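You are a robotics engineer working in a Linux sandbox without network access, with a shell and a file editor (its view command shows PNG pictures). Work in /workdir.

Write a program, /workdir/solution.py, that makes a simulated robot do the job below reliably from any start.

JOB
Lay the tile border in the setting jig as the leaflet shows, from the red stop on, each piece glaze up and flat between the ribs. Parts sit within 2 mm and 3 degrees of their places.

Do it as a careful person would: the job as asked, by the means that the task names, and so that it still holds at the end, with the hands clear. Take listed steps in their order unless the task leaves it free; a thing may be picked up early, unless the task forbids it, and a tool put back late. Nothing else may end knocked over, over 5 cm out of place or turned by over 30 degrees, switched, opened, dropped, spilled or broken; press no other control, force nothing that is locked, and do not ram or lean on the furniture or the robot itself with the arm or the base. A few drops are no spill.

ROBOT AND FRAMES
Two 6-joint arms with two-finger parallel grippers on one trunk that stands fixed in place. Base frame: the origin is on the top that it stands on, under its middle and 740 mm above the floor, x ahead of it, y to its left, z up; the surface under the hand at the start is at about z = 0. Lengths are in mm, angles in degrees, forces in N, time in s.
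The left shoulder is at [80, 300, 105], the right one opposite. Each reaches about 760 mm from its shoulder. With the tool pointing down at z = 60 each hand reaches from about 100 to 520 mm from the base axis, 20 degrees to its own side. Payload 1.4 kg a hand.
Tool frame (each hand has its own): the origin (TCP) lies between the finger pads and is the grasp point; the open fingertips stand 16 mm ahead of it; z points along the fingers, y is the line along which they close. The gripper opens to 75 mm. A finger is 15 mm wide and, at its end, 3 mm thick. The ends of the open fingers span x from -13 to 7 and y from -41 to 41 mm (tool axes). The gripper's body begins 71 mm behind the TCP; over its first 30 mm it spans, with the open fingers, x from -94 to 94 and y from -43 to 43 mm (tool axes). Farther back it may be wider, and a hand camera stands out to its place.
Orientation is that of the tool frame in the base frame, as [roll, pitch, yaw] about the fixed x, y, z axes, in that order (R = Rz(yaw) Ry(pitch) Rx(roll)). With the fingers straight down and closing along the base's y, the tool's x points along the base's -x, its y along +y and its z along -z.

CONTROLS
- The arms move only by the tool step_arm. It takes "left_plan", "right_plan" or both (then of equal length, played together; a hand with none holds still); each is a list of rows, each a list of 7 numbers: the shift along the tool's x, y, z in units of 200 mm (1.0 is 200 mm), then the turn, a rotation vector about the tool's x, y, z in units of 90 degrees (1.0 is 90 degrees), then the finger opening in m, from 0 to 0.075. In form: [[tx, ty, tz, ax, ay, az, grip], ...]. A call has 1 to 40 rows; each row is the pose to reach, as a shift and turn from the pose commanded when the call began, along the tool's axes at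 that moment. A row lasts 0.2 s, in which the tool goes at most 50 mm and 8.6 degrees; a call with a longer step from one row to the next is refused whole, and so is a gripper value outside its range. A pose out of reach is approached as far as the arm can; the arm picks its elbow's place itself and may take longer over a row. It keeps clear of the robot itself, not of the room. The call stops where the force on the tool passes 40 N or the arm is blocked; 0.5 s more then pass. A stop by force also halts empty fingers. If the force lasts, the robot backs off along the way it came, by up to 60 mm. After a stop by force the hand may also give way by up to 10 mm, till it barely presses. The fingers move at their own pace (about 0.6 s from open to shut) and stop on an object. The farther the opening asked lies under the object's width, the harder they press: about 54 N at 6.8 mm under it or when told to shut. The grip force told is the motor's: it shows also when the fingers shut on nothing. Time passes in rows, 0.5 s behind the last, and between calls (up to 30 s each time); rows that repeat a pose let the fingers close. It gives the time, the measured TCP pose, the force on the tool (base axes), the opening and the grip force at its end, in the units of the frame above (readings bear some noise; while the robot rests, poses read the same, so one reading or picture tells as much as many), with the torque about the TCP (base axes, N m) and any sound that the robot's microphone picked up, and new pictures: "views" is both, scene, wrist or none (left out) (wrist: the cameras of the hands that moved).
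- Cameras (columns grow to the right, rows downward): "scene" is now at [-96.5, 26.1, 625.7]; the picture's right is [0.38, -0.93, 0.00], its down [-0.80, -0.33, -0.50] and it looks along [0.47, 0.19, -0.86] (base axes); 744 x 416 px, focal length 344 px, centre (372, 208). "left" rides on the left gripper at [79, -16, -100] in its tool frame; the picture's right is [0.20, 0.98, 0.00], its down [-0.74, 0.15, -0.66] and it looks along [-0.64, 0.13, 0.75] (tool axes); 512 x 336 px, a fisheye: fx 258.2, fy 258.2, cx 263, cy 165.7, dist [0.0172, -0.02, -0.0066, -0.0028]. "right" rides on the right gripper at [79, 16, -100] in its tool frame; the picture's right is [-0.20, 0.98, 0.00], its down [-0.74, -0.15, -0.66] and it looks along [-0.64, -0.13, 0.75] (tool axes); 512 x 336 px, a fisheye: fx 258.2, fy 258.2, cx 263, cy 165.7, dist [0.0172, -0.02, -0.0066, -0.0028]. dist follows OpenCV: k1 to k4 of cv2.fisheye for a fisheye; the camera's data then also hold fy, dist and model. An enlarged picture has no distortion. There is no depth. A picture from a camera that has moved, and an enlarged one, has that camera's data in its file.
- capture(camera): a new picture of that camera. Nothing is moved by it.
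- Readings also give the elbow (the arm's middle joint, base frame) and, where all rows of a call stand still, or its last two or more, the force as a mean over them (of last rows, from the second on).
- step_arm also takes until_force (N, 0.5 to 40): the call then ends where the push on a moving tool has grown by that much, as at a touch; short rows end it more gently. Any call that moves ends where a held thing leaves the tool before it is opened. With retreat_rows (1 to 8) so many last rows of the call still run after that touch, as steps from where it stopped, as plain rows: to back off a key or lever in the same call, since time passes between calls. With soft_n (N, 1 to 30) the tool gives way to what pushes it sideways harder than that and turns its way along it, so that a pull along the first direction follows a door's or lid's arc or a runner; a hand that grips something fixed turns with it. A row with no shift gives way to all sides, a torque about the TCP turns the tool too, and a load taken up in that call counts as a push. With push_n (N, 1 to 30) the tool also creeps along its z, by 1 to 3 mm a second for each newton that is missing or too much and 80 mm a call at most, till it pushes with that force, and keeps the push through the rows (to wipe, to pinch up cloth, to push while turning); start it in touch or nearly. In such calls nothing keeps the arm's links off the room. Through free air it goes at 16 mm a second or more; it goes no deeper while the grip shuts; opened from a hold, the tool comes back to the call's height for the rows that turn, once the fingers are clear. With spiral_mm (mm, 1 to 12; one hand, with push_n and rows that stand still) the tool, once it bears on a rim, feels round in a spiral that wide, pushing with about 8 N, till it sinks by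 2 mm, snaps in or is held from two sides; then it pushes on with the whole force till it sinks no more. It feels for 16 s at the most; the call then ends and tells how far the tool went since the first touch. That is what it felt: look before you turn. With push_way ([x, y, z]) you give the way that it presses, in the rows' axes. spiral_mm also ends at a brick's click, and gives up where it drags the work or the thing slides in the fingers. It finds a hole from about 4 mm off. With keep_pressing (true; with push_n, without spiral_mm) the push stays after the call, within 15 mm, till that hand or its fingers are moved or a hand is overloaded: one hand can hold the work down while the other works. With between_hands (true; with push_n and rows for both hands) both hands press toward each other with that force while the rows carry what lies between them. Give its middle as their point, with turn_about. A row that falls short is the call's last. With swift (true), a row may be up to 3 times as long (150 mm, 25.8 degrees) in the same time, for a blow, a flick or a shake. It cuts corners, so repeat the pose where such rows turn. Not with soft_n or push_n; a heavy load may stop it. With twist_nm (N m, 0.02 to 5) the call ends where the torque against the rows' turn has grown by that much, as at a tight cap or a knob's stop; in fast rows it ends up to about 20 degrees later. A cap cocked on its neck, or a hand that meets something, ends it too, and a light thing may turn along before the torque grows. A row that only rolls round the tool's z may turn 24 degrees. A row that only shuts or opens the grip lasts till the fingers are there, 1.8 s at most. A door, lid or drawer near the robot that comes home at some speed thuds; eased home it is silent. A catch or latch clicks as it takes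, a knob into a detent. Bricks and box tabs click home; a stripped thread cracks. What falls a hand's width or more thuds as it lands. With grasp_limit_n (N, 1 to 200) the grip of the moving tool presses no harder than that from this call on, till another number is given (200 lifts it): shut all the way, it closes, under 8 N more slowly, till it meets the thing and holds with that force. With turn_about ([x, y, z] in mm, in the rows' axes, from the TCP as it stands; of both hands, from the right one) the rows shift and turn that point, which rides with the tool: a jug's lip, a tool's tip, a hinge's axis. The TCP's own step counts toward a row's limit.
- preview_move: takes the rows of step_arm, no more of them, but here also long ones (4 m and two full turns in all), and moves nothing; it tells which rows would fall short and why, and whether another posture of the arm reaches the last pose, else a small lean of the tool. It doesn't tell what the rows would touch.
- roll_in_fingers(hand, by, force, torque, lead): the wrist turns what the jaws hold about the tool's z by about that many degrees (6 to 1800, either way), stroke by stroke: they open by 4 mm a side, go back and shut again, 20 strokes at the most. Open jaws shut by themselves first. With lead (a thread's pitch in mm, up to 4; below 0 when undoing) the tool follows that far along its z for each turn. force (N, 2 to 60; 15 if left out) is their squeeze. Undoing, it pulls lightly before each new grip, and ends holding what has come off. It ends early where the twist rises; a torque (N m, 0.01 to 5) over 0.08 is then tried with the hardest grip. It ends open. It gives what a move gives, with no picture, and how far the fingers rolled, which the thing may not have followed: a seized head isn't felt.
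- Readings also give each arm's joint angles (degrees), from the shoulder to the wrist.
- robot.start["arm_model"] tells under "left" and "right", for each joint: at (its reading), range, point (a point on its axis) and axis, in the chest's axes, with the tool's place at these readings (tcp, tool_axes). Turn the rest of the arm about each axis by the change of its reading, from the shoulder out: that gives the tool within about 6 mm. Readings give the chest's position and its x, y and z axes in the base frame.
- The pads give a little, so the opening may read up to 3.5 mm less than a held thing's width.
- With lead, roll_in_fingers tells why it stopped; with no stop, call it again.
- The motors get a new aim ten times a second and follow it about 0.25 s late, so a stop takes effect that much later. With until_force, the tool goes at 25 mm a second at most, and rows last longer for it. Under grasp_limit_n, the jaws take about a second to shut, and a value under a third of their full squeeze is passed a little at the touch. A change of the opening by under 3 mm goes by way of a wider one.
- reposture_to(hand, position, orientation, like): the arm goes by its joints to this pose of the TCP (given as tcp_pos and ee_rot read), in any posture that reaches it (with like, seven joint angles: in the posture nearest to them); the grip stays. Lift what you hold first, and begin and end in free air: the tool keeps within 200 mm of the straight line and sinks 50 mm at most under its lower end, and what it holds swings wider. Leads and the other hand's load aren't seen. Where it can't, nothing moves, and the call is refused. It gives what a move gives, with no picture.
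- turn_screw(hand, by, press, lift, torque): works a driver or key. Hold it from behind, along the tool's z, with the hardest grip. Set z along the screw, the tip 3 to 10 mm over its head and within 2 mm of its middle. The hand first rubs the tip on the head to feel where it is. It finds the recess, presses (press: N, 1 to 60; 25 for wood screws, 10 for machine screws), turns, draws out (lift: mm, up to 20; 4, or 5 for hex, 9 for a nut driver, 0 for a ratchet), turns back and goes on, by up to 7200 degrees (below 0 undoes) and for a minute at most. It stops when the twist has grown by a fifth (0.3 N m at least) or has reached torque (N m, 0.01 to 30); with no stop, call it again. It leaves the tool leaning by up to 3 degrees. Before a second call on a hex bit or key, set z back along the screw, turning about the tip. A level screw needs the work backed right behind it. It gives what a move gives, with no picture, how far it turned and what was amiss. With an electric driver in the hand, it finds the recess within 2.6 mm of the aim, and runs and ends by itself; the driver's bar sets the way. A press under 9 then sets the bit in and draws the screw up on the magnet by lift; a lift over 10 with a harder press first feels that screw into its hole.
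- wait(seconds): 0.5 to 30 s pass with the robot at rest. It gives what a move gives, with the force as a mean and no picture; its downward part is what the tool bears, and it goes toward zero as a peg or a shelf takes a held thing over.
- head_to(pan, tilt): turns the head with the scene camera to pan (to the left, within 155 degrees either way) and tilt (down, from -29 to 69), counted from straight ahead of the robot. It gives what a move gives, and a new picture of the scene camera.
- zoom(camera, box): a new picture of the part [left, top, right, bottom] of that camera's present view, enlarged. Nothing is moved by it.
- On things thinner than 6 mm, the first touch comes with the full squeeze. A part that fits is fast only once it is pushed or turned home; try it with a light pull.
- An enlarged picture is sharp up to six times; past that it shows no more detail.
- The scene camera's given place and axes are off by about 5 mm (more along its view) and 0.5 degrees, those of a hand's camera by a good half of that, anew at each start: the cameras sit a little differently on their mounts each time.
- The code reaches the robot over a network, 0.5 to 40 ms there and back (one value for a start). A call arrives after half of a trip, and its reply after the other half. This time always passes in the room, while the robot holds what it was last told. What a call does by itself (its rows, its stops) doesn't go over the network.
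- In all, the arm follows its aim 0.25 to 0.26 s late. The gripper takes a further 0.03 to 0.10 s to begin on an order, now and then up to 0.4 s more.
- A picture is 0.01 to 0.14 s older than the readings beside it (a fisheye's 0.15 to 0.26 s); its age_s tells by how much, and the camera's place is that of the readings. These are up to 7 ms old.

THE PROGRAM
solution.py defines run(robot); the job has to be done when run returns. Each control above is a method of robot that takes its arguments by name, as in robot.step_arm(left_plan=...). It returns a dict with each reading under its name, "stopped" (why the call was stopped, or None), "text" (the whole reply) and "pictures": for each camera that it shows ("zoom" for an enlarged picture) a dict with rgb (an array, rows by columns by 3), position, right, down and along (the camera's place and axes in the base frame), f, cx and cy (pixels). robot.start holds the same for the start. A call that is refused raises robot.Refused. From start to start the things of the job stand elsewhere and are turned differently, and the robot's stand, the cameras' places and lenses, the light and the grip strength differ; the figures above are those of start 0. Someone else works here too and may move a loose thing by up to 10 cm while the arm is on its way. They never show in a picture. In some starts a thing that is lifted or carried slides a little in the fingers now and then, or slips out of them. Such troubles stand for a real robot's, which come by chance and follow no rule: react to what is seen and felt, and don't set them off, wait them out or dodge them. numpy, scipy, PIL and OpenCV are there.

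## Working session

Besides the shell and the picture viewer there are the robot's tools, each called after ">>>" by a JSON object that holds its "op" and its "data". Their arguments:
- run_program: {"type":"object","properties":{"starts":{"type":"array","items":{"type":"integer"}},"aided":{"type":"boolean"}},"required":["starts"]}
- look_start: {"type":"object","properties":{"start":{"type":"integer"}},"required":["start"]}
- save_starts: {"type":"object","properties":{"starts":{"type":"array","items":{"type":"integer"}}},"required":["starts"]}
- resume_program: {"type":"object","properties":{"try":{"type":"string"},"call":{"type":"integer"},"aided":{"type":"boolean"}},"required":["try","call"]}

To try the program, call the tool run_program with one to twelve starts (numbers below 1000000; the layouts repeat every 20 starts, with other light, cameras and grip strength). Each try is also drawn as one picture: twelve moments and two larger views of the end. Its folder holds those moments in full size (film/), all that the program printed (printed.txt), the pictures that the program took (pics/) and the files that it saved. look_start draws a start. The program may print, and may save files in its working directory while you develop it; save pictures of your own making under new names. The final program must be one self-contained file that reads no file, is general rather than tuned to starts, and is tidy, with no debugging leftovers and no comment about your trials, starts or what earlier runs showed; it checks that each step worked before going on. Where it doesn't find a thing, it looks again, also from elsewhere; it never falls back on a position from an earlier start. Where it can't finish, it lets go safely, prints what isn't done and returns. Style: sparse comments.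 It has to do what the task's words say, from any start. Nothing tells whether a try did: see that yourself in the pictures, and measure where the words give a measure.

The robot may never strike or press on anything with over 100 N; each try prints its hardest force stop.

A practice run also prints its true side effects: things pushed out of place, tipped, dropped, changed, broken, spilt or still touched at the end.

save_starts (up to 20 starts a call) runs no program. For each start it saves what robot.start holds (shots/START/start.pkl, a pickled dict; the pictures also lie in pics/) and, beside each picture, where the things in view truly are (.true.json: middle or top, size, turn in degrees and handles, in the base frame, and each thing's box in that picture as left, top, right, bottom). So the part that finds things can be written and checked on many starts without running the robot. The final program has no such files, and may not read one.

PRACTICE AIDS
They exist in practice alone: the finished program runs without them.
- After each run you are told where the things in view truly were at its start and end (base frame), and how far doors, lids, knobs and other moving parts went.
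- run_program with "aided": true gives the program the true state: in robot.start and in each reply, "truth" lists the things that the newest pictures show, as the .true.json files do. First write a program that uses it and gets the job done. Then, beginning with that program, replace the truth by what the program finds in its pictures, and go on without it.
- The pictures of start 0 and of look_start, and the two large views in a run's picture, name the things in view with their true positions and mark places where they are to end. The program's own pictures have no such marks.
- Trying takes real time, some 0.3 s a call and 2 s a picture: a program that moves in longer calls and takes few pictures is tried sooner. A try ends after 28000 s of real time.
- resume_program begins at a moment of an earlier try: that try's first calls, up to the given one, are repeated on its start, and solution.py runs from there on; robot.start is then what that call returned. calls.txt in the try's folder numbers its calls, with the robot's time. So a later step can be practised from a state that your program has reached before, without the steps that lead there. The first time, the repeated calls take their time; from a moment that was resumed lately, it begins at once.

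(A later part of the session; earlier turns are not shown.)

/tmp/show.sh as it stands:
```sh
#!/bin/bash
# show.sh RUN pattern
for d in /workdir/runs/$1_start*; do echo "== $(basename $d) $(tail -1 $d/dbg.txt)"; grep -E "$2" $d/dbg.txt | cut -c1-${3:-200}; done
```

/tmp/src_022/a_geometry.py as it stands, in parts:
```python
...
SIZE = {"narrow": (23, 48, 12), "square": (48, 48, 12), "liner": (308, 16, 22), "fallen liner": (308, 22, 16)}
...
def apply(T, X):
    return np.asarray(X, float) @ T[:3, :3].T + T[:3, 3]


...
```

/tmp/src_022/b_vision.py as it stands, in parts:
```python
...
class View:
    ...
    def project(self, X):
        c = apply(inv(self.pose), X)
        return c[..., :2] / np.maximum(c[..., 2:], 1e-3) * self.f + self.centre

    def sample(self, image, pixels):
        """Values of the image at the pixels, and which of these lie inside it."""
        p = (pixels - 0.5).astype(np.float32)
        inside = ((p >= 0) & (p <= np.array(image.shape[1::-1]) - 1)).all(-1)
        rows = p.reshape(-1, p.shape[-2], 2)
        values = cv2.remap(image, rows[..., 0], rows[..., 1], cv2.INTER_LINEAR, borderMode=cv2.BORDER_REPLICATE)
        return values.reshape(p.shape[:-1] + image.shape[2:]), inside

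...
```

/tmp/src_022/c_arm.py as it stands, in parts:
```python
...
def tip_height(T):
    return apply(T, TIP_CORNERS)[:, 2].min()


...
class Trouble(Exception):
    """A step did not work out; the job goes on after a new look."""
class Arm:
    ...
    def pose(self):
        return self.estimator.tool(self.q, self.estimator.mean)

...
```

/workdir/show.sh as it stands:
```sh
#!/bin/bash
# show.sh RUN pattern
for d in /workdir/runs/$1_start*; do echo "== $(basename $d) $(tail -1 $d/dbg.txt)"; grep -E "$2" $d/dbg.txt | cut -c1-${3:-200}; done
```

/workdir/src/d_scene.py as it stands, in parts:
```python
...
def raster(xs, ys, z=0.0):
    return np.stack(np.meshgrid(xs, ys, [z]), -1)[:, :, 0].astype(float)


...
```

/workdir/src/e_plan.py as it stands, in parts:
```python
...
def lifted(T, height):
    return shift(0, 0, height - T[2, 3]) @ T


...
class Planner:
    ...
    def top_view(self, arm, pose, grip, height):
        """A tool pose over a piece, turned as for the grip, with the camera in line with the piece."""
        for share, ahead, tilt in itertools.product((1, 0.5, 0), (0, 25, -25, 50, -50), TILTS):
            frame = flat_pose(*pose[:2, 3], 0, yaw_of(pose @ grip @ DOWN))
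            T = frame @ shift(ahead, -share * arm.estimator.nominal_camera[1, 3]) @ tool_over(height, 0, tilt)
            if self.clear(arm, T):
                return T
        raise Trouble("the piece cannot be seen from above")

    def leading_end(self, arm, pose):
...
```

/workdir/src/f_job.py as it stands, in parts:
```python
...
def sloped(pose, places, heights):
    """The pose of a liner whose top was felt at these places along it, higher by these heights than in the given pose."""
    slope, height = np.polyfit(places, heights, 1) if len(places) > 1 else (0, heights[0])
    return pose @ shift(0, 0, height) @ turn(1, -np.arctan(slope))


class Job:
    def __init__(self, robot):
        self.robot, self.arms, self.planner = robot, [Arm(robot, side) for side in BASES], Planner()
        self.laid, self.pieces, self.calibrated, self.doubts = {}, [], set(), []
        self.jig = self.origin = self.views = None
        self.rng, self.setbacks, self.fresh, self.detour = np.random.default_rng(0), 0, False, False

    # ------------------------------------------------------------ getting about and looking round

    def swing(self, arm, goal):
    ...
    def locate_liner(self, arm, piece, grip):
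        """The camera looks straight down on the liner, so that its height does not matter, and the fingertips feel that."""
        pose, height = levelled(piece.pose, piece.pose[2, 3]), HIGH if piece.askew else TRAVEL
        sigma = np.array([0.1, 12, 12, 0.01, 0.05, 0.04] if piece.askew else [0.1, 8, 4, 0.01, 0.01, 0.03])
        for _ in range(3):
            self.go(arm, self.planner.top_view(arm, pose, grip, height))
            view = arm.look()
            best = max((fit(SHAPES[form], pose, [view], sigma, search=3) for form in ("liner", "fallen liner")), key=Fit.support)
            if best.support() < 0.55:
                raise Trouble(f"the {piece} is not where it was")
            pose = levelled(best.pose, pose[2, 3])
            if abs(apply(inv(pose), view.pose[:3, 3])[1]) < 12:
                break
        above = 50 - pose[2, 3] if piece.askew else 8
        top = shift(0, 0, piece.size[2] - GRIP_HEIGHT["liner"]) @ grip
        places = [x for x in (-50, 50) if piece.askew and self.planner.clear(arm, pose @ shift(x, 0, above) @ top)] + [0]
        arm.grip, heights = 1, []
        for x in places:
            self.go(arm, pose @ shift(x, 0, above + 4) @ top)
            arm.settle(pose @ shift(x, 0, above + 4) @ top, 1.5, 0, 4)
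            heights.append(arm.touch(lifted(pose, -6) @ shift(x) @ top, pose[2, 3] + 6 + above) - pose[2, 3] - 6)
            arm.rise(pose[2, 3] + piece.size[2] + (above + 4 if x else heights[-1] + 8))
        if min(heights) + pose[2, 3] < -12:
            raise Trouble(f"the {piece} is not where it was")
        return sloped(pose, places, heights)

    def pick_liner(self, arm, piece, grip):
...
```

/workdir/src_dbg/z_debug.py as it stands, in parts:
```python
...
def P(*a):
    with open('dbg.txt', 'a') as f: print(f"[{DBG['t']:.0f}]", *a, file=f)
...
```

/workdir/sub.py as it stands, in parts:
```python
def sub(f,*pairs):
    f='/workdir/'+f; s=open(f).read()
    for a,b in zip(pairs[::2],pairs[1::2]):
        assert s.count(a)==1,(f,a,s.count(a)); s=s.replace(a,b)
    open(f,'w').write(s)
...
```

```bash
cd /workdir && python - <<'E'
from sub import *
sub('src/f_job.py','''class Job:
''','''def liner_shift(view, pose):
    """How far the end of a liner that a hand camera faces is off, along it, from where the pose has it."""
    length, _, height = SIZE["liner"]
    way, along = np.sign(view.pose[:3, 2] @ pose[:3, 0]), np.arange(0, 280, 2)
    X = apply(pose, raster(way * along, [-19, -15, -6, -3, 0, 3, 6, 15, 19], height - 2))
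    light, inside = view.sample(view.rgb.max(-1), view.project(X))
    core, flank = light[2:7].min(0), np.minimum(light[:2].max(0), light[7:].max(0))
    there, gone = core < 0.65 * flank, core > np.maximum(0.75 * flank, 1.5 * np.percentile(core[:40], 70) + 15)
    evidence = np.select([~inside.all(0), there, gone, along > length / 2], [0, 1, -2, -1])
    return along[(np.cumsum(evidence) - abs(along - length / 2) / 20).argmax()] - length / 2


class Job:
''','''        if min(heights) + pose[2, 3] < -12:
            raise Trouble(f"the {piece} is not where it was")
        return sloped(pose, places, heights)
''','''        felt = sloped(pose, places, heights)
        if min(heights) + pose[2, 3] < -12 or abs(liner_shift(view, felt)) > 22 and not piece.askew:
            raise Trouble(f"the {piece} is not where it was")
        return felt
''')
sub('src/e_plan.py','''        raise Trouble("the piece cannot be seen from above")
''','''        return lifted(pose, height - tip_height(grip)) @ grip
''','''"""A tool pose over a piece, turned as for the grip, with the camera in line with the piece."""''','''"""A tool pose over a piece, turned as for the grip and, if it can be, with the camera in line with the piece."""''')
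E
cat >> src_dbg/z_debug.py <<'E'
_ls = liner_shift
def liner_shift(v, p):
    r = _ls(v, p); P('  SHIFT', r); return r
E
./build.sh dbg && cp -r src /tmp/src_025
```

```text
(no output)
```

>>> {"op": "run_program", "data": {"starts": [20,21,22,23,24,26,27,29,31,34,36,38], "aided": true}}

```text
start 20: the program ran to its end; ended at 810 s after 473 calls; force stops 0; side effects: none; picture: runs/025_start20/film.png
truly, at the start (base frame, mm): setting jig middle [270.0, 210.0, 16.0], turned -90.0 degrees; blue narrow tile middle [176.0, 543.0, 10.0], turned 31.0 degrees; white square tile middle [271.0, 617.0, 10.0], turned -117.0 degrees; orange narrow tile middle [371.0, -56.0, 10.0], turned -89.0 degrees; green square tile middle [179.0, 635.0, 10.0], turned 26.0 degrees; orange narrow tile middle [366.0, 526.0, 10.0], turned -92.0 degrees; white square tile middle [171.0, -54.0, 10.0], turned -94.0 degrees; blue narrow tile middle [301.0, -54.0, 10.0], turned -87.0 degrees; green square tile middle [271.0, 531.0, 10.0], turned -91.0 degrees; black pencil liner middle [269.0, -131.0, 15.0], turned -1.0 degrees; black pencil liner middle [268.0, -185.0, 15.0], turned -1.0 degrees; tile border leaflet middle [590.0, 255.0, 133.0], turned -91.0 degrees; red t-shirt middle [570.0, -181.0, 34.0]; grey trim tray middle [270.0, -119.0, 7.0], turned -91.0 degrees; white narrow tile middle [237.0, -58.0, 10.0], turned -1.0 degrees; grey tile tray middle [271.0, 581.0, 7.0], turned -90.0 degrees
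truly, at the end (base frame, mm): setting jig middle [270.0, 210.0, 16.0], turned -90.0 degrees; blue narrow tile middle [270.0, 352.0, 28.0], turned 90.0 degrees; white square tile middle [270.0, 314.0, 28.0], turned -180.0 degrees; orange narrow tile middle [270.0, 197.0, 28.0], turned -90.0 degrees; green square tile middle [270.0, 80.0, 28.0], turned 180.0 degrees; orange narrow tile middle [270.0, 275.0, 28.0], turned -90.0 degrees; white square tile middle [270.0, 158.0, 28.0], turned 180.0 degrees; blue narrow tile middle [270.0, 119.0, 28.0], turned -90.0 degrees; green square tile middle [270.0, 235.0, 28.0], turned 0.0 degrees; black pencil liner middle [235.0, 210.0, 33.0], turned 90.0 degrees; black pencil liner middle [306.0, 210.0, 33.0], turned 90.0 degrees
The border is laid.

start 21: the program ran to its end; ended at 1107 s after 595 calls; force stops 0; side effects: none; picture: runs/025_start21/film.png
truly, at the start (base frame, mm): setting jig middle [363.0, 100.0, 16.0], turned -2.0 degrees; blue narrow tile middle [275.0, 430.0, 10.0], turned -84.0 degrees; white square tile middle [365.0, 535.0, 10.0], turned -91.0 degrees; orange narrow tile middle [470.0, -67.0, 10.0], turned -81.0 degrees; green square tile middle [270.0, 530.0, 10.0], turned -82.0 degrees; orange narrow tile middle [467.0, 456.0, 10.0], turned -62.0 degrees; white square tile middle [271.0, -74.0, 10.0], turned 48.0 degrees; blue narrow tile middle [400.0, -76.0, 10.0], turned -79.0 degrees; green square tile middle [369.0, 440.0, 10.0], turned -88.0 degrees; black pencil liner middle [380.0, -156.0, 15.0], turned 7.0 degrees; black pencil liner middle [387.0, -210.0, 15.0], turned 7.0 degrees; grey trim tray middle [379.0, -144.0, 7.0], turned -83.0 degrees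; white narrow tile middle [338.0, -89.0, 10.0], turned 7.0 degrees; grey tile tray middle [367.0, 490.0, 7.0], turned -87.0 degrees; red t-shirt middle [670.0, -231.0, 34.0]; grey square tile middle [460.0, 539.0, 10.0], turned -90.0 degrees
truly, at the end (base frame, mm): setting jig middle [363.0, 100.0, 16.0], turned -2.0 degrees; blue narrow tile middle [220.0, 104.0, 28.0], turned 178.0 degrees; white square tile middle [415.0, 98.0, 28.0], turned 178.0 degrees; orange narrow tile middle [376.0, 100.0, 28.0], turned 178.0 degrees; green square tile middle [337.0, 101.0, 28.0], turned 178.0 degrees; orange narrow tile middle [298.0, 102.0, 28.0], turned 178.0 degrees; white square tile middle [259.0, 104.0, 28.0], turned 88.0 degrees; blue narrow tile middle [454.0, 97.0, 28.0], turned -2.0 degrees; green square tile middle [493.0, 96.0, 28.0], turned -92.0 degrees; black pencil liner middle [361.0, 65.0, 33.0], turned -2.0 degrees; black pencil liner middle [364.0, 135.0, 33.0], turned 178.0 degrees
Looking again: the white square is not in the fingers.
Looking again: the black liner is not in the fingers.
The border is laid.

start 22: the program ran to its end; ended at 908 s after 500 calls; force stops 0; side effects: none; picture: runs/025_start22/film.png
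truly, at the start (base frame, mm): setting jig middle [323.0, 105.0, 16.0], turned 23.0 degrees; blue narrow tile middle [228.0, 469.0, 10.0], turned -89.0 degrees; white square tile middle [327.0, 566.0, 10.0], turned -96.0 degrees; orange narrow tile middle [412.0, -97.0, 10.0], turned -7.0 degrees; green square tile middle [244.0, 585.0, 10.0], turned -145.0 degrees; orange narrow tile middle [437.0, 462.0, 10.0], turned 115.0 degrees; white square tile middle [216.0, -95.0, 10.0], turned -97.0 degrees; blue narrow tile middle [346.0, -101.0, 10.0], turned -90.0 degrees; green square tile middle [306.0, 492.0, 10.0], turned 38.0 degrees; black pencil liner middle [311.0, -176.0, 15.0], turned -4.0 degrees; black pencil liner middle [307.0, -230.0, 15.0], turned -4.0 degrees; grey trim tray middle [312.0, -164.0, 7.0], turned -94.0 degrees; grey tile tray middle [325.0, 521.0, 7.0], turned -92.0 degrees; red t-shirt middle [620.0, -231.0, 34.0]; white narrow tile middle [282.0, -102.0, 10.0], turned -4.0 degrees; grey square tile middle [422.0, 563.0, 10.0], turned -95.0 degrees
truly, at the end (base frame, mm): setting jig middle [323.0, 105.0, 16.0], turned 23.0 degrees; blue narrow tile middle [192.0, 49.0, 28.0], turned 23.0 degrees; white square tile middle [228.0, 64.0, 28.0], turned 113.0 degrees; orange narrow tile middle [335.0, 110.0, 28.0], turned 23.0 degrees; green square tile middle [442.0, 156.0, 28.0], turned -157.0 degrees; orange narrow tile middle [263.0, 79.0, 28.0], turned -157.0 degrees; white square tile middle [371.0, 125.0, 28.0], turned 23.0 degrees; blue narrow tile middle [406.0, 140.0, 28.0], turned 23.0 degrees; green square tile middle [300.0, 95.0, 28.0], turned -67.0 degrees; black pencil liner middle [337.0, 72.0, 33.0], turned 23.0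 degrees; black pencil liner middle [309.0, 138.0, 33.0], turned 23.0 degrees
The border is laid.

start 23: the program ran to its end; ended at 1289 s after 743 calls; force stops 0; side effects: none; picture: runs/025_start23/film.png
truly, at the start (base frame, mm): setting jig middle [370.0, 160.0, 16.0], turned -90.0 degrees; blue narrow tile middle [271.0, 496.0, 10.0], turned -99.0 degrees; white square tile middle [385.0, 574.0, 10.0], turned -106.0 degrees; orange narrow tile middle [459.0, -93.0, 10.0], turned -91.0 degrees; green square tile middle [292.0, 594.0, 10.0], turned -97.0 degrees; orange narrow tile middle [457.0, 456.0, 10.0], turned -104.0 degrees; white square tile middle [259.0, -86.0, 10.0], turned -96.0 degrees; blue narrow tile middle [389.0, -90.0, 10.0], turned -89.0 degrees; green square tile middle [373.0, 459.0, 10.0], turned 32.0 degrees; black pencil liner middle [355.0, -165.0, 15.0], turned -3.0 degrees; black pencil liner middle [352.0, -219.0, 15.0], turned -3.0 degrees; grey trim tray middle [356.0, -153.0, 7.0], turned -93.0 degrees; white narrow tile middle [325.0, -91.0, 10.0], turned -3.0 degrees; grey tile tray middle [375.0, 530.0, 7.0], turned -102.0 degrees; red t-shirt middle [670.0, -231.0, 34.0]; grey square tile middle [478.0, 554.0, 10.0], turned -105.0 degrees
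truly, at the end (base frame, mm): setting jig middle [370.0, 160.0, 16.0], turned -90.0 degrees; blue narrow tile middle [370.0, 303.0, 28.0], turned -90.0 degrees; white square tile middle [370.0, 263.0, 28.0], turned -90.0 degrees; orange narrow tile middle [370.0, 147.0, 28.0], turned 90.0 degrees; green square tile middle [370.0, 30.0, 28.0], turned 90.0 degrees; orange narrow tile middle [370.0, 224.0, 28.0], turned -90.0 degrees; white square tile middle [370.0, 108.0, 28.0], turned -91.0 degrees; blue narrow tile middle [370.0, 69.0, 28.0], turned -90.0 degrees; green square tile middle [370.0, 186.0, 28.0], turned 0.0 degrees; black pencil liner middle [405.0, 160.0, 33.0], turned 90.0 degrees; black pencil liner middle [335.0, 160.0, 33.0], turned 90.0 degrees
The border is laid.

start 24: the program ran to its end; ended at 858 s after 499 calls; force stops 0; side effects: none; picture: runs/025_start24/film.png
truly, at the start (base frame, mm): setting jig middle [320.0, 210.0, 16.0], turned -90.0 degrees; blue narrow tile middle [210.0, 495.0, 10.0], turned -78.0 degrees; white square tile middle [289.0, 608.0, 10.0], turned -85.0 degrees; orange narrow tile middle [404.0, -51.0, 10.0], turned -87.0 degrees; green square tile middle [195.0, 593.0, 10.0], turned -76.0 degrees; orange narrow tile middle [398.0, 524.0, 10.0], turned -83.0 degrees; white square tile middle [209.0, -77.0, 10.0], turned 110.0 degrees; blue narrow tile middle [334.0, -52.0, 10.0], turned -85.0 degrees; green square tile middle [304.0, 514.0, 10.0], turned -82.0 degrees; black pencil liner middle [306.0, -130.0, 15.0], turned 1.0 degrees; black pencil liner middle [307.0, -184.0, 15.0], turned 1.0 degrees; tile border leaflet middle [606.0, 227.0, 133.0], turned -85.0 degrees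; grey trim tray middle [305.0, -118.0, 7.0], turned -89.0 degrees; red t-shirt middle [620.0, -181.0, 34.0]; white narrow tile middle [270.0, -59.0, 10.0], turned 1.0 degrees; grey tile tray middle [296.0, 563.0, 7.0], turned -81.0 degrees
truly, at the end (base frame, mm): setting jig middle [320.0, 210.0, 16.0], turned -90.0 degrees; blue narrow tile middle [320.0, 353.0, 28.0], turned -90.0 degrees; white square tile middle [320.0, 158.0, 28.0], turned -180.0 degrees; orange narrow tile middle [320.0, 197.0, 28.0], turned -90.0 degrees; green square tile middle [320.0, 80.0, 28.0], turned 180.0 degrees; orange narrow tile middle [320.0, 275.0, 28.0], turned -90.0 degrees; white square tile middle [320.0, 313.0, 28.0], turned 0.0 degrees; blue narrow tile middle [320.0, 119.0, 28.0], turned -90.0 degrees; green square tile middle [320.0, 235.0, 28.0], turned -90.0 degrees; black pencil liner middle [285.0, 210.0, 33.0], turned 90.0 degrees; black pencil liner middle [356.0, 210.0, 33.0], turned 90.0 degrees
The border is laid.

start 26: the program ran to its end; ended at 701 s after 419 calls; force stops 0; side effects: none; picture: runs/025_start26/film.png
truly, at the start (base frame, mm): setting jig middle [370.0, -280.0, 16.0], turned 167.0 degrees; blue narrow tile middle [249.0, 36.0, 10.0], turned -90.0 degrees; white square tile middle [333.0, 156.0, 10.0], turned 49.0 degrees; orange narrow tile middle [449.0, -476.0, 10.0], turned 20.0 degrees; green square tile middle [254.0, 136.0, 10.0], turned -88.0 degrees; orange narrow tile middle [424.0, 23.0, 10.0], turned 33.0 degrees; white square tile middle [260.0, -493.0, 10.0], turned -88.0 degrees; blue narrow tile middle [389.0, -477.0, 10.0], turned -81.0 degrees; green square tile middle [334.0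, 31.0, 10.0], turned 0.0 degrees; black pencil liner middle [367.0, -557.0, 15.0], turned 5.0 degrees; black pencil liner middle [372.0, -611.0, 15.0], turned 5.0 degrees; grey square tile middle [443.0, 127.0, 10.0], turned -96.0 degrees; white narrow tile middle [326.0, -489.0, 10.0], turned 5.0 degrees; grey trim tray middle [366.0, -545.0, 7.0], turned -85.0 degrees; grey tile tray middle [346.0, 86.0, 7.0], turned -93.0 degrees; yellow t-shirt middle [660.0, 151.0, 34.0]
truly, at the end (base frame, mm): setting jig middle [370.0, -280.0, 16.0], turned 167.0 degrees; blue narrow tile middle [509.0, -312.0, 28.0], turned 167.0 degrees; white square tile middle [319.0, -269.0, 28.0], turned -13.0 degrees; orange narrow tile middle [433.0, -294.0, 28.0], turned -13.0 degrees; green square tile middle [243.0, -251.0, 28.0], turned 77.0 degrees; orange narrow tile middle [357.0, -277.0, 28.0], turned -13.0 degrees; white square tile middle [471.0, -303.0, 28.0], turned -13.0 degrees; blue narrow tile middle [281.0, -260.0, 28.0], turned -13.0 degrees; green square tile middle [395.0, -285.0, 28.0], turned -103.0 degrees; black pencil liner middle [377.0, -246.0, 33.0], turned -13.0 degrees; black pencil liner middle [362.0, -314.0, 33.0], turned -13.0 degrees
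The border is laid.

start 27: the program ran to its end; ended at 809 s after 469 calls; force stops 0; side effects: none; picture: runs/025_start27/film.png
truly, at the start (base frame, mm): setting jig middle [320.0, 210.0, 16.0], turned -90.0 degrees; blue narrow tile middle [239.0, 530.0, 10.0], turned 95.0 degrees; white square tile middle [331.0, 631.0, 10.0], turned -21.0 degrees; orange narrow tile middle [433.0, -23.0, 10.0], turned -47.0 degrees; green square tile middle [248.0, 624.0, 10.0], turned -85.0 degrees; orange narrow tile middle [438.0, 523.0, 10.0], turned -92.0 degrees; white square tile middle [229.0, -50.0, 10.0], turned -91.0 degrees; blue narrow tile middle [359.0, -44.0, 10.0], turned -84.0 degrees; green square tile middle [343.0, 528.0, 10.0], turned -91.0 degrees; black pencil liner middle [331.0, -121.0, 15.0], turned 2.0 degrees; black pencil liner middle [289.0, -305.0, 11.0], turned 14.0 degrees; grey trim tray middle [331.0, -109.0, 7.0], turned -88.0 degrees; tile border leaflet middle [620.0, 200.0, 133.0], turned -93.0 degrees; red t-shirt middle [620.0, -181.0, 34.0]; white narrow tile middle [295.0, -50.0, 10.0], turned 2.0 degrees; grey tile tray middle [343.0, 578.0, 7.0], turned -90.0 degrees
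truly, at the end (base frame, mm): setting jig middle [320.0, 210.0, 16.0], turned -90.0 degrees; blue narrow tile middle [320.0, 353.0, 28.0], turned 90.0 degrees; white square tile middle [320.0, 158.0, 28.0], turned -90.0 degrees; orange narrow tile middle [320.0, 197.0, 28.0], turned -89.0 degrees; green square tile middle [320.0, 80.0, 28.0], turned 180.0 degrees; orange narrow tile middle [320.0, 275.0, 28.0], turned -90.0 degrees; white square tile middle [320.0, 313.0, 28.0], turned 0.0 degrees; blue narrow tile middle [320.0, 119.0, 28.0], turned -90.0 degrees; green square tile middle [320.0, 236.0, 28.0], turned -90.0 degrees; black pencil liner middle [285.0, 210.0, 33.0], turned 90.0 degrees; black pencil liner middle [355.0, 210.0, 33.0], turned 90.0 degrees
The border is laid.

start 29: the program ran to its end; ended at 1109 s after 601 calls; force stops 0; side effects: none; picture: runs/025_start29/film.png
truly, at the start (base frame, mm): setting jig middle [382.0, 190.0, 16.0], turned 28.0 degrees; blue narrow tile middle [279.0, 502.0, 10.0], turned -88.0 degrees; white square tile middle [397.0, 615.0, 10.0], turned 70.0 degrees; orange narrow tile middle [475.0, -46.0, 10.0], turned -88.0 degrees; green square tile middle [282.0, 602.0, 10.0], turned -86.0 degrees; orange narrow tile middle [472.0, 481.0, 10.0], turned -68.0 degrees; white square tile middle [275.0, -49.0, 10.0], turned -93.0 degrees; blue narrow tile middle [405.0, -46.0, 10.0], turned -86.0 degrees; green square tile middle [374.0, 504.0, 10.0], turned -92.0 degrees; black pencil liner middle [375.0, -123.0, 15.0], turned 0.0 degrees; black pencil liner middle [375.0, -177.0, 15.0], turned 0.0 degrees; grey tile tray middle [376.0, 554.0, 7.0], turned -91.0 degrees; grey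 trim tray middle [375.0, -111.0, 7.0], turned -90.0 degrees; white narrow tile middle [341.0, -51.0, 10.0], turned 0.0 degrees; grey square tile middle [472.0, 597.0, 10.0], turned -94.0 degrees; red t-shirt middle [670.0, -181.0, 34.0]
truly, at the end (base frame, mm): setting jig middle [382.0, 190.0, 16.0], turned 28.0 degrees; blue narrow tile middle [257.0, 122.0, 28.0], turned 28.0 degrees; white square tile middle [428.0, 215.0, 28.0], turned 28.0 degrees; orange narrow tile middle [394.0, 196.0, 28.0], turned 28.0 degrees; green square tile middle [496.0, 252.0, 28.0], turned -152.0 degrees; orange narrow tile middle [325.0, 159.0, 28.0], turned 28.0 degrees; white square tile middle [291.0, 141.0, 28.0], turned 119.0 degrees; blue narrow tile middle [462.0, 233.0, 28.0], turned 28.0 degrees; green square tile middle [360.0, 178.0, 28.0], turned -151.0 degrees; black pencil liner middle [365.0, 221.0, 33.0], turned -152.0 degrees; black pencil liner middle [399.0, 159.0, 33.0], turned -152.0 degrees
The border is laid.

start 31: the program ran to its end; ended at 1110 s after 592 calls; force stops 0; side effects: none; picture: runs/025_start31/film.png
truly, at the start (base frame, mm): setting jig middle [370.0, 160.0, 16.0], turned -90.0 degrees; blue narrow tile middle [267.0, 436.0, 10.0], turned -93.0 degrees; white square tile middle [364.0, 544.0, 10.0], turned 46.0 degrees; orange narrow tile middle [475.0, -99.0, 10.0], turned -89.0 degrees; green square tile middle [277.0, 536.0, 10.0], turned -91.0 degrees; orange narrow tile middle [456.0, 417.0, 10.0], turned -98.0 degrees; white square tile middle [275.0, -98.0, 10.0], turned -94.0 degrees; blue narrow tile middle [405.0, -98.0, 10.0], turned -87.0 degrees; green square tile middle [362.0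, 432.0, 10.0], turned -97.0 degrees; black pencil liner middle [374.0, -174.0, 15.0], turned -1.0 degrees; black pencil liner middle [372.0, -228.0, 15.0], turned -1.0 degrees; grey trim tray middle [374.0, -162.0, 7.0], turned -91.0 degrees; white narrow tile middle [341.0, -101.0, 10.0], turned -1.0 degrees; grey tile tray middle [367.0, 481.0, 7.0], turned -96.0 degrees; red t-shirt middle [670.0, -231.0, 34.0]; grey square tile middle [466.0, 516.0, 10.0], turned -99.0 degrees
truly, at the end (base frame, mm): setting jig middle [370.0, 160.0, 16.0], turned -90.0 degrees; blue narrow tile middle [370.0, 303.0, 28.0], turned -90.0 degrees; white square tile middle [370.0, 264.0, 28.0], turned 0.0 degrees; orange narrow tile middle [370.0, 225.0, 28.0], turned -90.0 degrees; green square tile middle [370.0, 185.0, 28.0], turned 0.0 degrees; orange narrow tile middle [370.0, 147.0, 28.0], turned 90.0 degrees; white square tile middle [370.0, 108.0, 28.0], turned -91.0 degrees; blue narrow tile middle [370.0, 69.0, 28.0], turned -90.0 degrees; green square tile middle [370.0, 30.0, 28.0], turned -180.0 degrees; black pencil liner middle [406.0, 160.0, 33.0], turned 90.0 degrees; black pencil liner middle [335.0, 160.0, 33.0], turned 90.0 degrees
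Looking again: the orange narrow is not where it was.
The border is laid.

start 34: the program ran to its end; ended at 1072 s after 581 calls; force stops 0; side effects: none; picture: runs/025_start34/film.png
truly, at the start (base frame, mm): setting jig middle [379.0, 174.0, 16.0], turned 38.0 degrees; blue narrow tile middle [237.0, 473.0, 10.0], turned -99.0 degrees; white square tile middle [350.0, 552.0, 10.0], turned -106.0 degrees; orange narrow tile middle [472.0, -72.0, 10.0], turned -80.0 degrees; green square tile middle [257.0, 571.0, 10.0], turned -97.0 degrees; orange narrow tile middle [423.0, 435.0, 10.0], turned -104.0 degrees; white square tile middle [274.0, -102.0, 10.0], turned -85.0 degrees; blue narrow tile middle [394.0, -64.0, 10.0], turned -82.0 degrees; green square tile middle [342.0, 429.0, 10.0], turned 31.0 degrees; black pencil liner middle [384.0, -162.0, 15.0], turned 8.0 degrees; black pencil liner middle [391.0, -215.0, 15.0], turned 8.0 degrees; grey trim tray middle [382.0, -150.0, 7.0], turned -82.0 degrees; white narrow tile middle [340.0, -95.0, 10.0], turned 8.0 degrees; grey tile tray middle [341.0, 508.0, 7.0], turned -102.0 degrees; grey square tile middle [443.0, 533.0, 10.0], turned -105.0 degrees; red t-shirt middle [670.0, -231.0, 34.0]
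truly, at the end (base frame, mm): setting jig middle [379.0, 174.0, 16.0], turned 39.0 degrees; blue narrow tile middle [267.0, 85.0, 28.0], turned 38.0 degrees; white square tile middle [298.0, 110.0, 28.0], turned 128.0 degrees; orange narrow tile middle [389.0, 183.0, 28.0], turned 38.0 degrees; green square tile middle [481.0, 255.0, 28.0], turned -141.0 degrees; orange narrow tile middle [328.0, 134.0, 28.0], turned 38.0 degrees; white square tile middle [420.0, 207.0, 28.0], turned 128.0 degrees; blue narrow tile middle [450.0, 230.0, 28.0], turned 39.0 degrees; green square tile middle [359.0, 158.0, 28.0], turned -51.0 degrees; black pencil liner middle [357.0, 201.0, 33.0], turned -141.0 degrees; black pencil liner middle [401.0, 146.0, 33.0], turned -141.0 degrees
The border is laid.

start 36: the program ran to its end; ended at 888 s after 518 calls; force stops 0; side effects: none; picture: runs/025_start36/film.png
truly, at the start (base frame, mm): setting jig middle [320.0, 210.0, 16.0], turned -90.0 degrees; blue narrow tile middle [224.0, 509.0, 10.0], turned -92.0 degrees; white square tile middle [338.0, 620.0, 10.0], turned -131.0 degrees; orange narrow tile middle [425.0, -50.0, 10.0], turned -88.0 degrees; green square tile middle [216.0, 616.0, 10.0], turned -139.0 degrees; orange narrow tile middle [413.0, 491.0, 10.0], turned -97.0 degrees; white square tile middle [225.0, -53.0, 10.0], turned -93.0 degrees; blue narrow tile middle [355.0, -50.0, 10.0], turned -86.0 degrees; green square tile middle [309.0, 498.0, 10.0], turned -73.0 degrees; black pencil liner middle [325.0, -127.0, 15.0], turned 0.0 degrees; black pencil liner middle [325.0, -181.0, 15.0], turned 0.0 degrees; grey trim tray middle [325.0, -115.0, 7.0], turned -90.0 degrees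; tile border leaflet middle [637.0, 205.0, 133.0], turned -91.0 degrees; red t-shirt middle [620.0, -181.0, 34.0]; white narrow tile middle [291.0, -55.0, 10.0], turned 0.0 degrees; grey tile tray middle [323.0, 555.0, 7.0], turned -95.0 degrees
truly, at the end (base frame, mm): setting jig middle [320.0, 210.0, 16.0], turned -90.0 degrees; blue narrow tile middle [320.0, 352.0, 28.0], turned -90.0 degrees; white square tile middle [320.0, 157.0, 28.0], turned -180.0 degrees; orange narrow tile middle [320.0, 197.0, 28.0], turned -90.0 degrees; green square tile middle [320.0, 80.0, 28.0], turned 0.0 degrees; orange narrow tile middle [320.0, 275.0, 28.0], turned -90.0 degrees; white square tile middle [320.0, 313.0, 28.0], turned 0.0 degrees; blue narrow tile middle [320.0, 119.0, 28.0], turned -89.0 degrees; green square tile middle [320.0, 235.0, 28.0], turned -90.0 degrees; black pencil liner middle [284.0, 210.0, 33.0], turned 90.0 degrees; black pencil liner middle [355.0, 210.0, 33.0], turned 90.0 degrees
The border is laid.

start 38: the program ran to its end; ended at 1157 s after 657 calls; force stops 0; side effects: none; picture: runs/025_start38/film.png
truly, at the start (base frame, mm): setting jig middle [370.0, 160.0, 16.0], turned -90.0 degrees; blue narrow tile middle [243.0, 462.0, 10.0], turned 168.0 degrees; white square tile middle [335.0, 570.0, 10.0], turned -85.0 degrees; orange narrow tile middle [470.0, -89.0, 10.0], turned -88.0 degrees; green square tile middle [241.0, 555.0, 10.0], turned -76.0 degrees; orange narrow tile middle [447.0, 507.0, 10.0], turned 171.0 degrees; white square tile middle [270.0, -93.0, 10.0], turned -93.0 degrees; blue narrow tile middle [400.0, -89.0, 10.0], turned -86.0 degrees; green square tile middle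 [351.0, 477.0, 10.0], turned -82.0 degrees; black pencil liner middle [371.0, -167.0, 15.0], turned 0.0 degrees; black pencil liner middle [371.0, -221.0, 15.0], turned 0.0 degrees; grey trim tray middle [370.0, -155.0, 7.0], turned -90.0 degrees; grey tile tray middle [343.0, 526.0, 7.0], turned -81.0 degrees; white narrow tile middle [336.0, -95.0, 10.0], turned 0.0 degrees; grey square tile middle [429.0, 586.0, 10.0], turned -84.0 degrees; red t-shirt middle [670.0, -231.0, 34.0]
truly, at the end (base frame, mm): setting jig middle [370.0, 160.0, 16.0], turned -90.0 degrees; blue narrow tile middle [370.0, 302.0, 28.0], turned -90.0 degrees; white square tile middle [370.0, 263.0, 28.0], turned -90.0 degrees; orange narrow tile middle [370.0, 147.0, 28.0], turned -91.0 degrees; green square tile middle [370.0, 186.0, 28.0], turned -90.0 degrees; orange narrow tile middle [370.0, 224.0, 28.0], turned -90.0 degrees; white square tile middle [370.0, 108.0, 28.0], turned -90.0 degrees; blue narrow tile middle [370.0, 69.0, 28.0], turned -90.0 degrees; green square tile middle [370.0, 30.0, 28.0], turned 180.0 degrees; black pencil liner middle [405.0, 160.0, 33.0], turned 90.0 degrees; black pencil liner middle [334.0, 160.0, 33.0], turned 90.0 degrees
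The border is laid.
```

```bash
cd /workdir && ls runs/025_start20 | grep -v '^h[0-9]' && ./show.sh 025 'TROUBLE|STOPPED|TEXT|INSERT False|STANDUP|ODD|SOUND' 170; grep -h SHIFT runs/025_*/dbg.txt | awk '{printf "%s ", $3}'; du -sh runs; df -h /workdir | tail -1
```

```text
calls.txt
dbg.txt
film
film.png
log.pkl
pics
printed.txt
solution.py
== 025_start20 [810] calls 473 looks 68 real 1268 cpu 82
== 025_start21 [1107] calls 595 looks 75 real 1589 cpu 141
[575] STOPPED step_arm 290 stopped in row 6 (left hand): the held thing left the tool; the commanded pose is now the measured one
[575] TROUBLE the white square is not in the fingers call 290 pic 47
[917] STOPPED step_arm 493 stopped in row 7 (right hand): the held thing left the tool; the commanded pose is now the measured one
[917] TROUBLE the black liner is not in the fingers call 493 pic 70
[931]   ODD black pencil liner [383.0, -208.0, 20.0] yaw 8.0 tilt 2 [4.0, 35.0]
== 025_start22 [908] calls 500 looks 69 real 1402 cpu 66
[666]   INSERT False () [-0.2  -0.42  3.8  -0.46 -0.21 -0.05] [-0.8  0.2 -0.   0.1  1.   0.2]
== 025_start23 [1289] calls 743 looks 80 real 1890 cpu 124
[307]   INSERT False () [-0.57 -2.67  3.61 -0.63  0.13 -0.19] [-0.5  0.4 -0.5  0.1 -0.2 -0.4]
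== 025_start24 [858] calls 499 looks 69 real 1321 cpu 83
== 025_start26 [701] calls 419 looks 68 real 1151 cpu 66
== 025_start27 [809] calls 469 looks 69 real 1254 cpu 76
== 025_start29 [1109] calls 601 looks 76 real 1677 cpu 117
== 025_start31 [1110] calls 592 looks 76 real 1621 cpu 136
[263] TROUBLE the orange narrow is not where it was call 131 pic 26
[555]   INSERT False () [ 1.55  1.51  4.12  0.15 -0.28 -0.25] [-1.6 -0.2 -0.9  0.1 -0.3 -0. ]
== 025_start34 [1072] calls 581 looks 74 real 1576 cpu 113
[204]   INSERT False () [0.22 2.15 3.39 0.36 0.11 0.14] [-0.6  0.  -0.3  0.1 -0.1 -0.1]
== 025_start36 [888] calls 518 looks 70 real 1363 cpu 91
[445]   INSERT False () [ 0.56  0.38  2.58 -0.01 -0.38  0.06] [-0.3 -0.1 -0.1 -0.5 -0.   0.1]
== 025_start38 [1157] calls 657 looks 80 real 1737 cpu 123
[1098]   INSERT False (-1,) [-45.82  -0.53  10.66  -0.79  -3.06  -0.24] [-0.   0.5  0.  -0.1  0.2 -0.2]
-2.0 0.0 10.0 18.0 16.0 -8.0 6.0 4.0 -10.0 -14.0 4.0 2.0 4.0 -8.0 10.0 -2.0 -2.0 -8.0 6.0 0.0 18.0 -12.0 6.0 -4.0 12.0 -2.0 6.0 -4.0 0.0 2.0 0.0 6.0 0.0 12.0 -2.0 -22.0 -2.0 6.0 20.0 7.0G	runs
/dev/vda        252G  8.7G   73G  11% /
```

View /workdir/runs/025_start21/film.png

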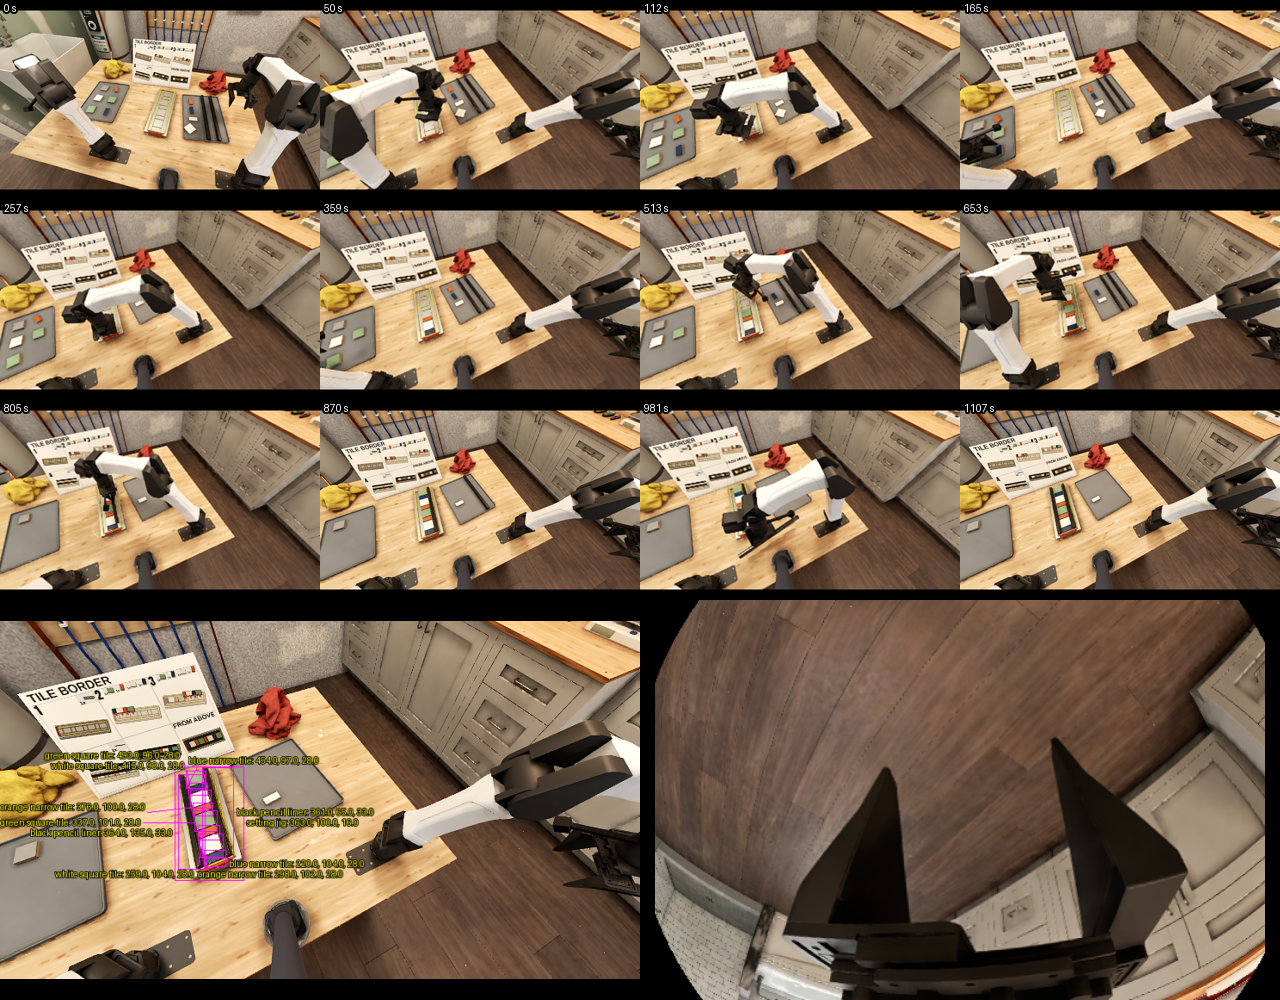

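```bash
cd /workdir && awk '/PICK.*liner/{f=1} f' runs/025_start38/dbg.txt | grep -vE 'settle|  tv|fit#' | tail -75 | cut -c1-190
```

```text
[926]   touch -0.9 2 tipz 43.4
[934]   touch -1.5 2 tipz 42.8
[936]   FEEL ends [-0.87 -1.59] y 0.35 TRUE black pencil liner [ 0.  -0.6] z[22.0, 44.0] mid 0.0 tilt 0
[936] LAID 8 [  0.     0.35   0.     0.     0.   180.  ] TRUE black pencil liner [ 0.  -0.6] z[22.0, 44.0] mid 0.0 tilt 0
[952] survey jig [369.63 157.21] -90 far 522 black liner 367,-169,4; white narrow 334,-98,4; grey square 431,584,4
[952] PICK call 532 right  black liner [ 366.76 -168.72    4.  ] spin 0 tilt 0 relay [155.   0.]
[982]   touch 10.3 4 tipz 26.3
[983]   SHIFT 6.0
[983]   LOCATE [ 365.22 -166.92    4.34    0.      0.      0.18] rough [ 365.21 -165.5     4.  ] TRUE black pencil liner [371.0, -167.0, 15.0] yaw 0.0 tilt 0 z [4.0, 26.0]
[989] grasped 15.5 liner hold [0.24 0.   1.18 0.   0.05 0.  ]
[989] PUT call 546 [155.   0.   0.]
[1001]      mv True cmd [ 261.4 -329.5  -10.1   62.   -94.7  -10.1] is [ 262.  -328.3   -8.4   61.9  -94.2   -5.4] F [ 0.2  0.4 -0.7]
[1002]      mv True cmd [ 261.4 -329.5  -10.1   62.   -94.7  -10.1] is [ 262.4 -329.8  -10.    62.8  -95.3  -11.3] F [ 0.2 -0.3 -2.5]
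[1004]      mv True cmd [ 261.4 -329.5  -23.8   62.   -94.7  -23.8] is [ 261.4 -329.4  -22.    61.8  -94.9  -22.2] F [-0.2  0.2  0.6]
[1005]      mv True cmd [ 261.4 -329.5  -25.1   62.   -94.7  -25.1] is [ 261.4 -329.3  -22.    61.8  -94.8  -22.2] F [-0.1  0.3  0.9]
[1006]      mv True cmd [ 261.4 -329.5  -26.6   62.   -94.7  -26.6] is [ 261.4 -329.3  -22.1   61.8  -94.8  -22.3] F [-1.2  1.1  1.5]
[1006]   sink 3 [-0.12  0.06 -0.85 -0.06  0.03 -0.07]
[1009] PICK call 558 left  black liner [156.57  -3.09   0.  ] spin 0 tilt 0 
[1044]   touch 5.4 5 tipz 21.4
[1046]   SHIFT 20.0
[1046]   LOCATE [159.35  -0.83  -0.6    0.     0.    40.42] rough [159.18  -0.64   0.  ] TRUE black pencil liner [160.0, 2.0, 11.0] yaw 40.0 tilt 0 z [0.0, 22.0]
[1053] grasped 15.7 liner hold [-0.46  0.   -0.55  0.    0.03  0.  ]
[1063]   inspect [-0.15  2.66 33.92  0.03 -0.45 -0.3 ] tips 8.9  [-0.   0.5  0.  -0.1  0.2 -0.2] TRUE black pencil liner [-5.  -2.4] z[55.0, 80.0] mid 34.0 tilt 1
[1066]   inspect [27.14 -3.71 22.65  0.01 -3.1  -0.04] tips 8.9  [-0.   0.5  0.  -0.1  0.2 -0.2] TRUE black pencil liner [-31.   -0.4] z[37.0, 77.0] mid 24.0 tilt 3
[1069]      mv True cmd [ 128.    35.     8.5 -179.6   35.    24.6] is [ 128.7   35.3   11.5 -178.9   36.1   26.6] F [-0.   1.1 -1. ]
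[1070]      mv True cmd [ 128.    35.     8.5 -179.6   35.    24.6] is [ 129.    35.2   11.2 -178.6   33.8   25.6] F [ 0.1  1.6 -0.7]
[1072]      mv True cmd [ 128.    35.     8.5 -179.6   35.    24.6] is [ 128.6   35.5   11.  -179.    35.2   26. ] F [-0.6 -1.3 -2. ]
[1073]      mv True cmd [ 128.    35.     8.5 -179.6   35.    24.6] is [ 128.4   35.8   10.9 -179.2   35.5   25.9] F [ 0.7 -1.7 -0.9]
[1074]      mv True cmd [ 128.    35.     8.5 -179.6   35.    24.6] is [ 128.4   35.8   10.7 -179.2   35.5   25.7] F [-0.4  0.9  0.4]
[1075]      mv True cmd [ 128.    35.     8.5 -179.6   35.    24.6] is [ 128.4   35.9   10.1 -179.2   35.6   25.2] F [-1.  -0.1 -0.7]
[1076]      mv True cmd [ 128.    35.     8.5 -179.6   35.    24.6] is [ 128.3   35.9   10.  -179.3   35.6   25.1] F [1.2 0.7 0.1]
[1077]      mv True cmd [ 128.    35.     8.5 -179.6   35.    24.6] is [ 128.3   36.3    9.5 -179.3   35.5   24. ] F [0.8 0.4 0. ]
[1078]      mv True cmd [ 128.    35.     8.5 -179.6   35.    24.6] is [ 129.1   35.4    9.  -178.5   35.2   24. ] F [-0.7 -1.   0.1]
[1079]      mv True cmd [ 128.    35.     8.5 -179.6   35.    24.6] is [ 129.1   35.4    9.  -178.5   35.2   24. ] F [-0.2  0.2 -0.1]
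[1080]      mv True cmd [ 128.    35.     8.5 -179.6   35.    24.6] is [ 128.6   35.8    9.  -179.    35.    24. ] F [-0.1 -0.4 -1.4]
[1082]      mv True cmd [ 128.    35.    -2.  -179.6   35.    14.1] is [ 128.5   36.4    2.9 -179.1   36.1   17.9] F [0.2 0.2 5.1]
[1083]      mv True cmd [ 133.    33.    -2.  -174.6   33.    14.1] is [ 130.5   35.7    2.9 -177.1   35.4   17.8] F [-2.1  1.5  3.2]
[1084]      mv True cmd [ 138.    37.    -2.  -169.6   37.    14.1] is [ 135.8   35.8    2.5 -171.9   36.    18. ] F [-1.5 -0.9  2.2]
[1085]      mv True cmd [ 143.    33.5   -2.  -164.6   33.5   14.1] is [ 140.5   35.4    2.4 -167.1   35.6   18.2] F [-1.1  0.6  4.6]
[1086]      mv True cmd [ 148.    36.5   -2.  -159.6   36.5   14.1] is [ 146.1   35.5    2.5 -161.5   36.7   18.3] F [-1.4 -1.7  2.8]
[1087]      mv True cmd [ 153.    35.    -2.  -154.6   35.    14.1] is [ 151.3   35.     2.4 -156.3   35.6   18.1] F [-1.8 -0.8  1.2]
[1088]      mv True cmd [ 158.    35.    -2.  -149.6   35.    14.1] is [ 155.6   35.1    2.8 -152.    36.3   18.3] F [-0.8 -1.2  1.7]
[1090]      mv True cmd [ 163.    35.    -2.  -144.6   35.    14.1] is [ 160.9   35.5    2.5 -146.7   36.7   18.5] F [-1.6 -1.3  2.2]
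[1091]      mv True cmd [ 168.    35.    -2.  -139.6   35.    14.1] is [ 166.3   35.4    2.5 -141.3   36.6   18.4] F [-2.2 -1.7  2.2]
[1092]      mv True cmd [ 173.    35.    -2.  -134.6   35.    14.1] is [ 170.1   35.1    2.7 -137.5   35.8   18.5] F [-1.2 -0.8  1.7]
[1093]      mv True cmd [ 178.    35.    -2.  -129.6   35.    14.1] is [ 174.7   35.2    2.6 -132.9   36.4   18.4] F [-1.6 -0.   1.5]
[1094]      mv True cmd [ 183.    35.    -2.  -124.6   35.    14.1] is [ 179.7   35.3    2.5 -127.8   36.5   18.7] F [-2.  -1.4  2.9]
[1095]      mv True cmd [ 188.    35.    -2.  -119.6   35.    14.1] is [ 184.4   35.1    2.3 -123.2   36.3   18.4] F [-1.4 -0.7  1.3]
[1096]      mv True cmd [ 193.    35.    -2.  -114.6   35.    14.1] is [ 190.3   35.1    2.6 -117.3   36.8   18.7] F [-0.9 -1.8  2. ]
[1097]      mv True cmd [ 198.    35.    -2.  -109.6   35.    14.1] is [ 195.3   35.     2.6 -112.3   36.2   18.5] F [-1.7 -1.2  2.5]
[1098]      mv True cmd [ 203.    35.    -2.  -104.6   35.    14.1] is [ 199.6   35.     2.4 -108.    36.2   18.9] F [-1.8 -1.2  3.1]
[1098]   slide False 16
[1098]   INSERT False (-1,) [-45.82  -0.53  10.66  -0.79  -3.06  -0.24] [-0.   0.5  0.  -0.1  0.2 -0.2]
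[1100]      mv True cmd [ 199.6   35.    12.7 -108.    36.2   29.1] is [ 196.9   32.4    7.6 -110.6   32.7   25.3] F [ 0.6  3.4 -0.5]
[1101]      mv True cmd [ 199.6   35.    12.7 -108.    36.2   29.1] is [ 197.6   31.3    6.9 -109.9   32.6   25.1] F [ 1.   0.2 -1.7]
[1102]      mv True cmd [ 199.6   35.    12.7 -108.    36.2   29.1] is [ 199.1   33.7    9.8 -108.4   34.5   26.9] F [ 0.1  0.  -2.2]
[1105]   inspect [-24.54   4.75  21.17   0.11   3.54  -0.56] tips 8.8  [ 0.   0.4  0.  -0.1  1.1 -0.7] TRUE black pencil liner [20.  -4.4] z[29.0, 80.0] mid 21.0 tilt 5
[1110]      mv True cmd [ 179.6   35.    24.6 -128.    35.     8.5] is [ 179.8   36.1   25.8 -127.7   35.2    9.8] F [-0.1  0.2 -2.6]
[1111]      mv True cmd [ 179.6   35.    24.6 -128.    35.     8.5] is [ 179.4   35.6   23.8 -128.2   34.7    8.4] F [-0.2  0.3 -0.7]
[1112]      mv True cmd [ 179.6   35.    24.6 -128.    35.     8.5] is [ 179.7   35.1   23.8 -127.9   34.8    8.4] F [ 1.  -0.2 -1.6]
[1114]      mv True cmd [ 179.6   35.    14.1 -128.    35.    -2. ] is [ 179.5   36.    16.7 -128.    35.6    0.7] F [0.3 1.  1. ]
[1115]      mv True cmd [ 174.6   33.    14.1 -133.    33.    -2. ] is [ 177.8   34.6   16.2 -129.7   35.3   -0.4] F [ 1.   1.1 -0.8]
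[1116]      mv True cmd [ 169.6   37.    14.1 -138.    37.    -2. ] is [ 170.7   35.7   14.9 -136.9   35.9   -1. ] F [-0.7 -1.9 -1.3]
[1117]      mv True cmd [ 164.6   33.5   14.1 -143.    33.5   -2. ] is [ 166.6   34.9   13.7 -141.    35.7   -2. ] F [ 1.5  1.9 -0.1]
[1118]      mv True cmd [ 159.6   36.5   14.1 -148.    36.5   -2. ] is [ 161.7   35.5   13.7 -145.9   35.7   -2. ] F [-0.1  0.8 -2. ]
[1119]      mv True cmd [ 154.6   35.    14.1 -153.    35.    -2. ] is [ 157.    35.5   13.2 -150.6   35.7   -2.4] F [ 2.   1.  -0.6]
[1120]      mv True cmd [ 149.6   35.    14.1 -158.    35.    -2. ] is [ 156.5   34.5   16.7 -150.9   35.8   -2.6] F [ 2.3 -0.5 -0.4]
[1120]   slide True 7
[1122]      mv True cmd [ 150.8   35.     8.7 -157.    35.    -1. ] is [ 154.1   34.4   11.5 -153.6   36.2   -2.6] F [-0.4 -0.3 -1.3]
[1122]   INSERT True (1,) [-0.24 -0.23  4.46 -0.15  2.61 -0.33] [-0.   0.4 -0.  -0.1  1.1 -0.7]
[1137]   touch -0.6 2 tipz 43.8
[1146]   touch -0.9 2 tipz 43.5
[1148]   FEEL ends [-0.52 -0.94] y 1.66 TRUE black pencil liner [ 0.  -0.4] z[22.0, 44.0] mid 0.0 tilt 0
[1148] LAID 9 [  0.     1.66   0.     0.     0.   180.  ] TRUE black pencil liner [ 0.  -0.4] z[22.0, 44.0] mid 0.0 tilt 0
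[1157] calls 657 looks 80 real 1737 cpu 123
```

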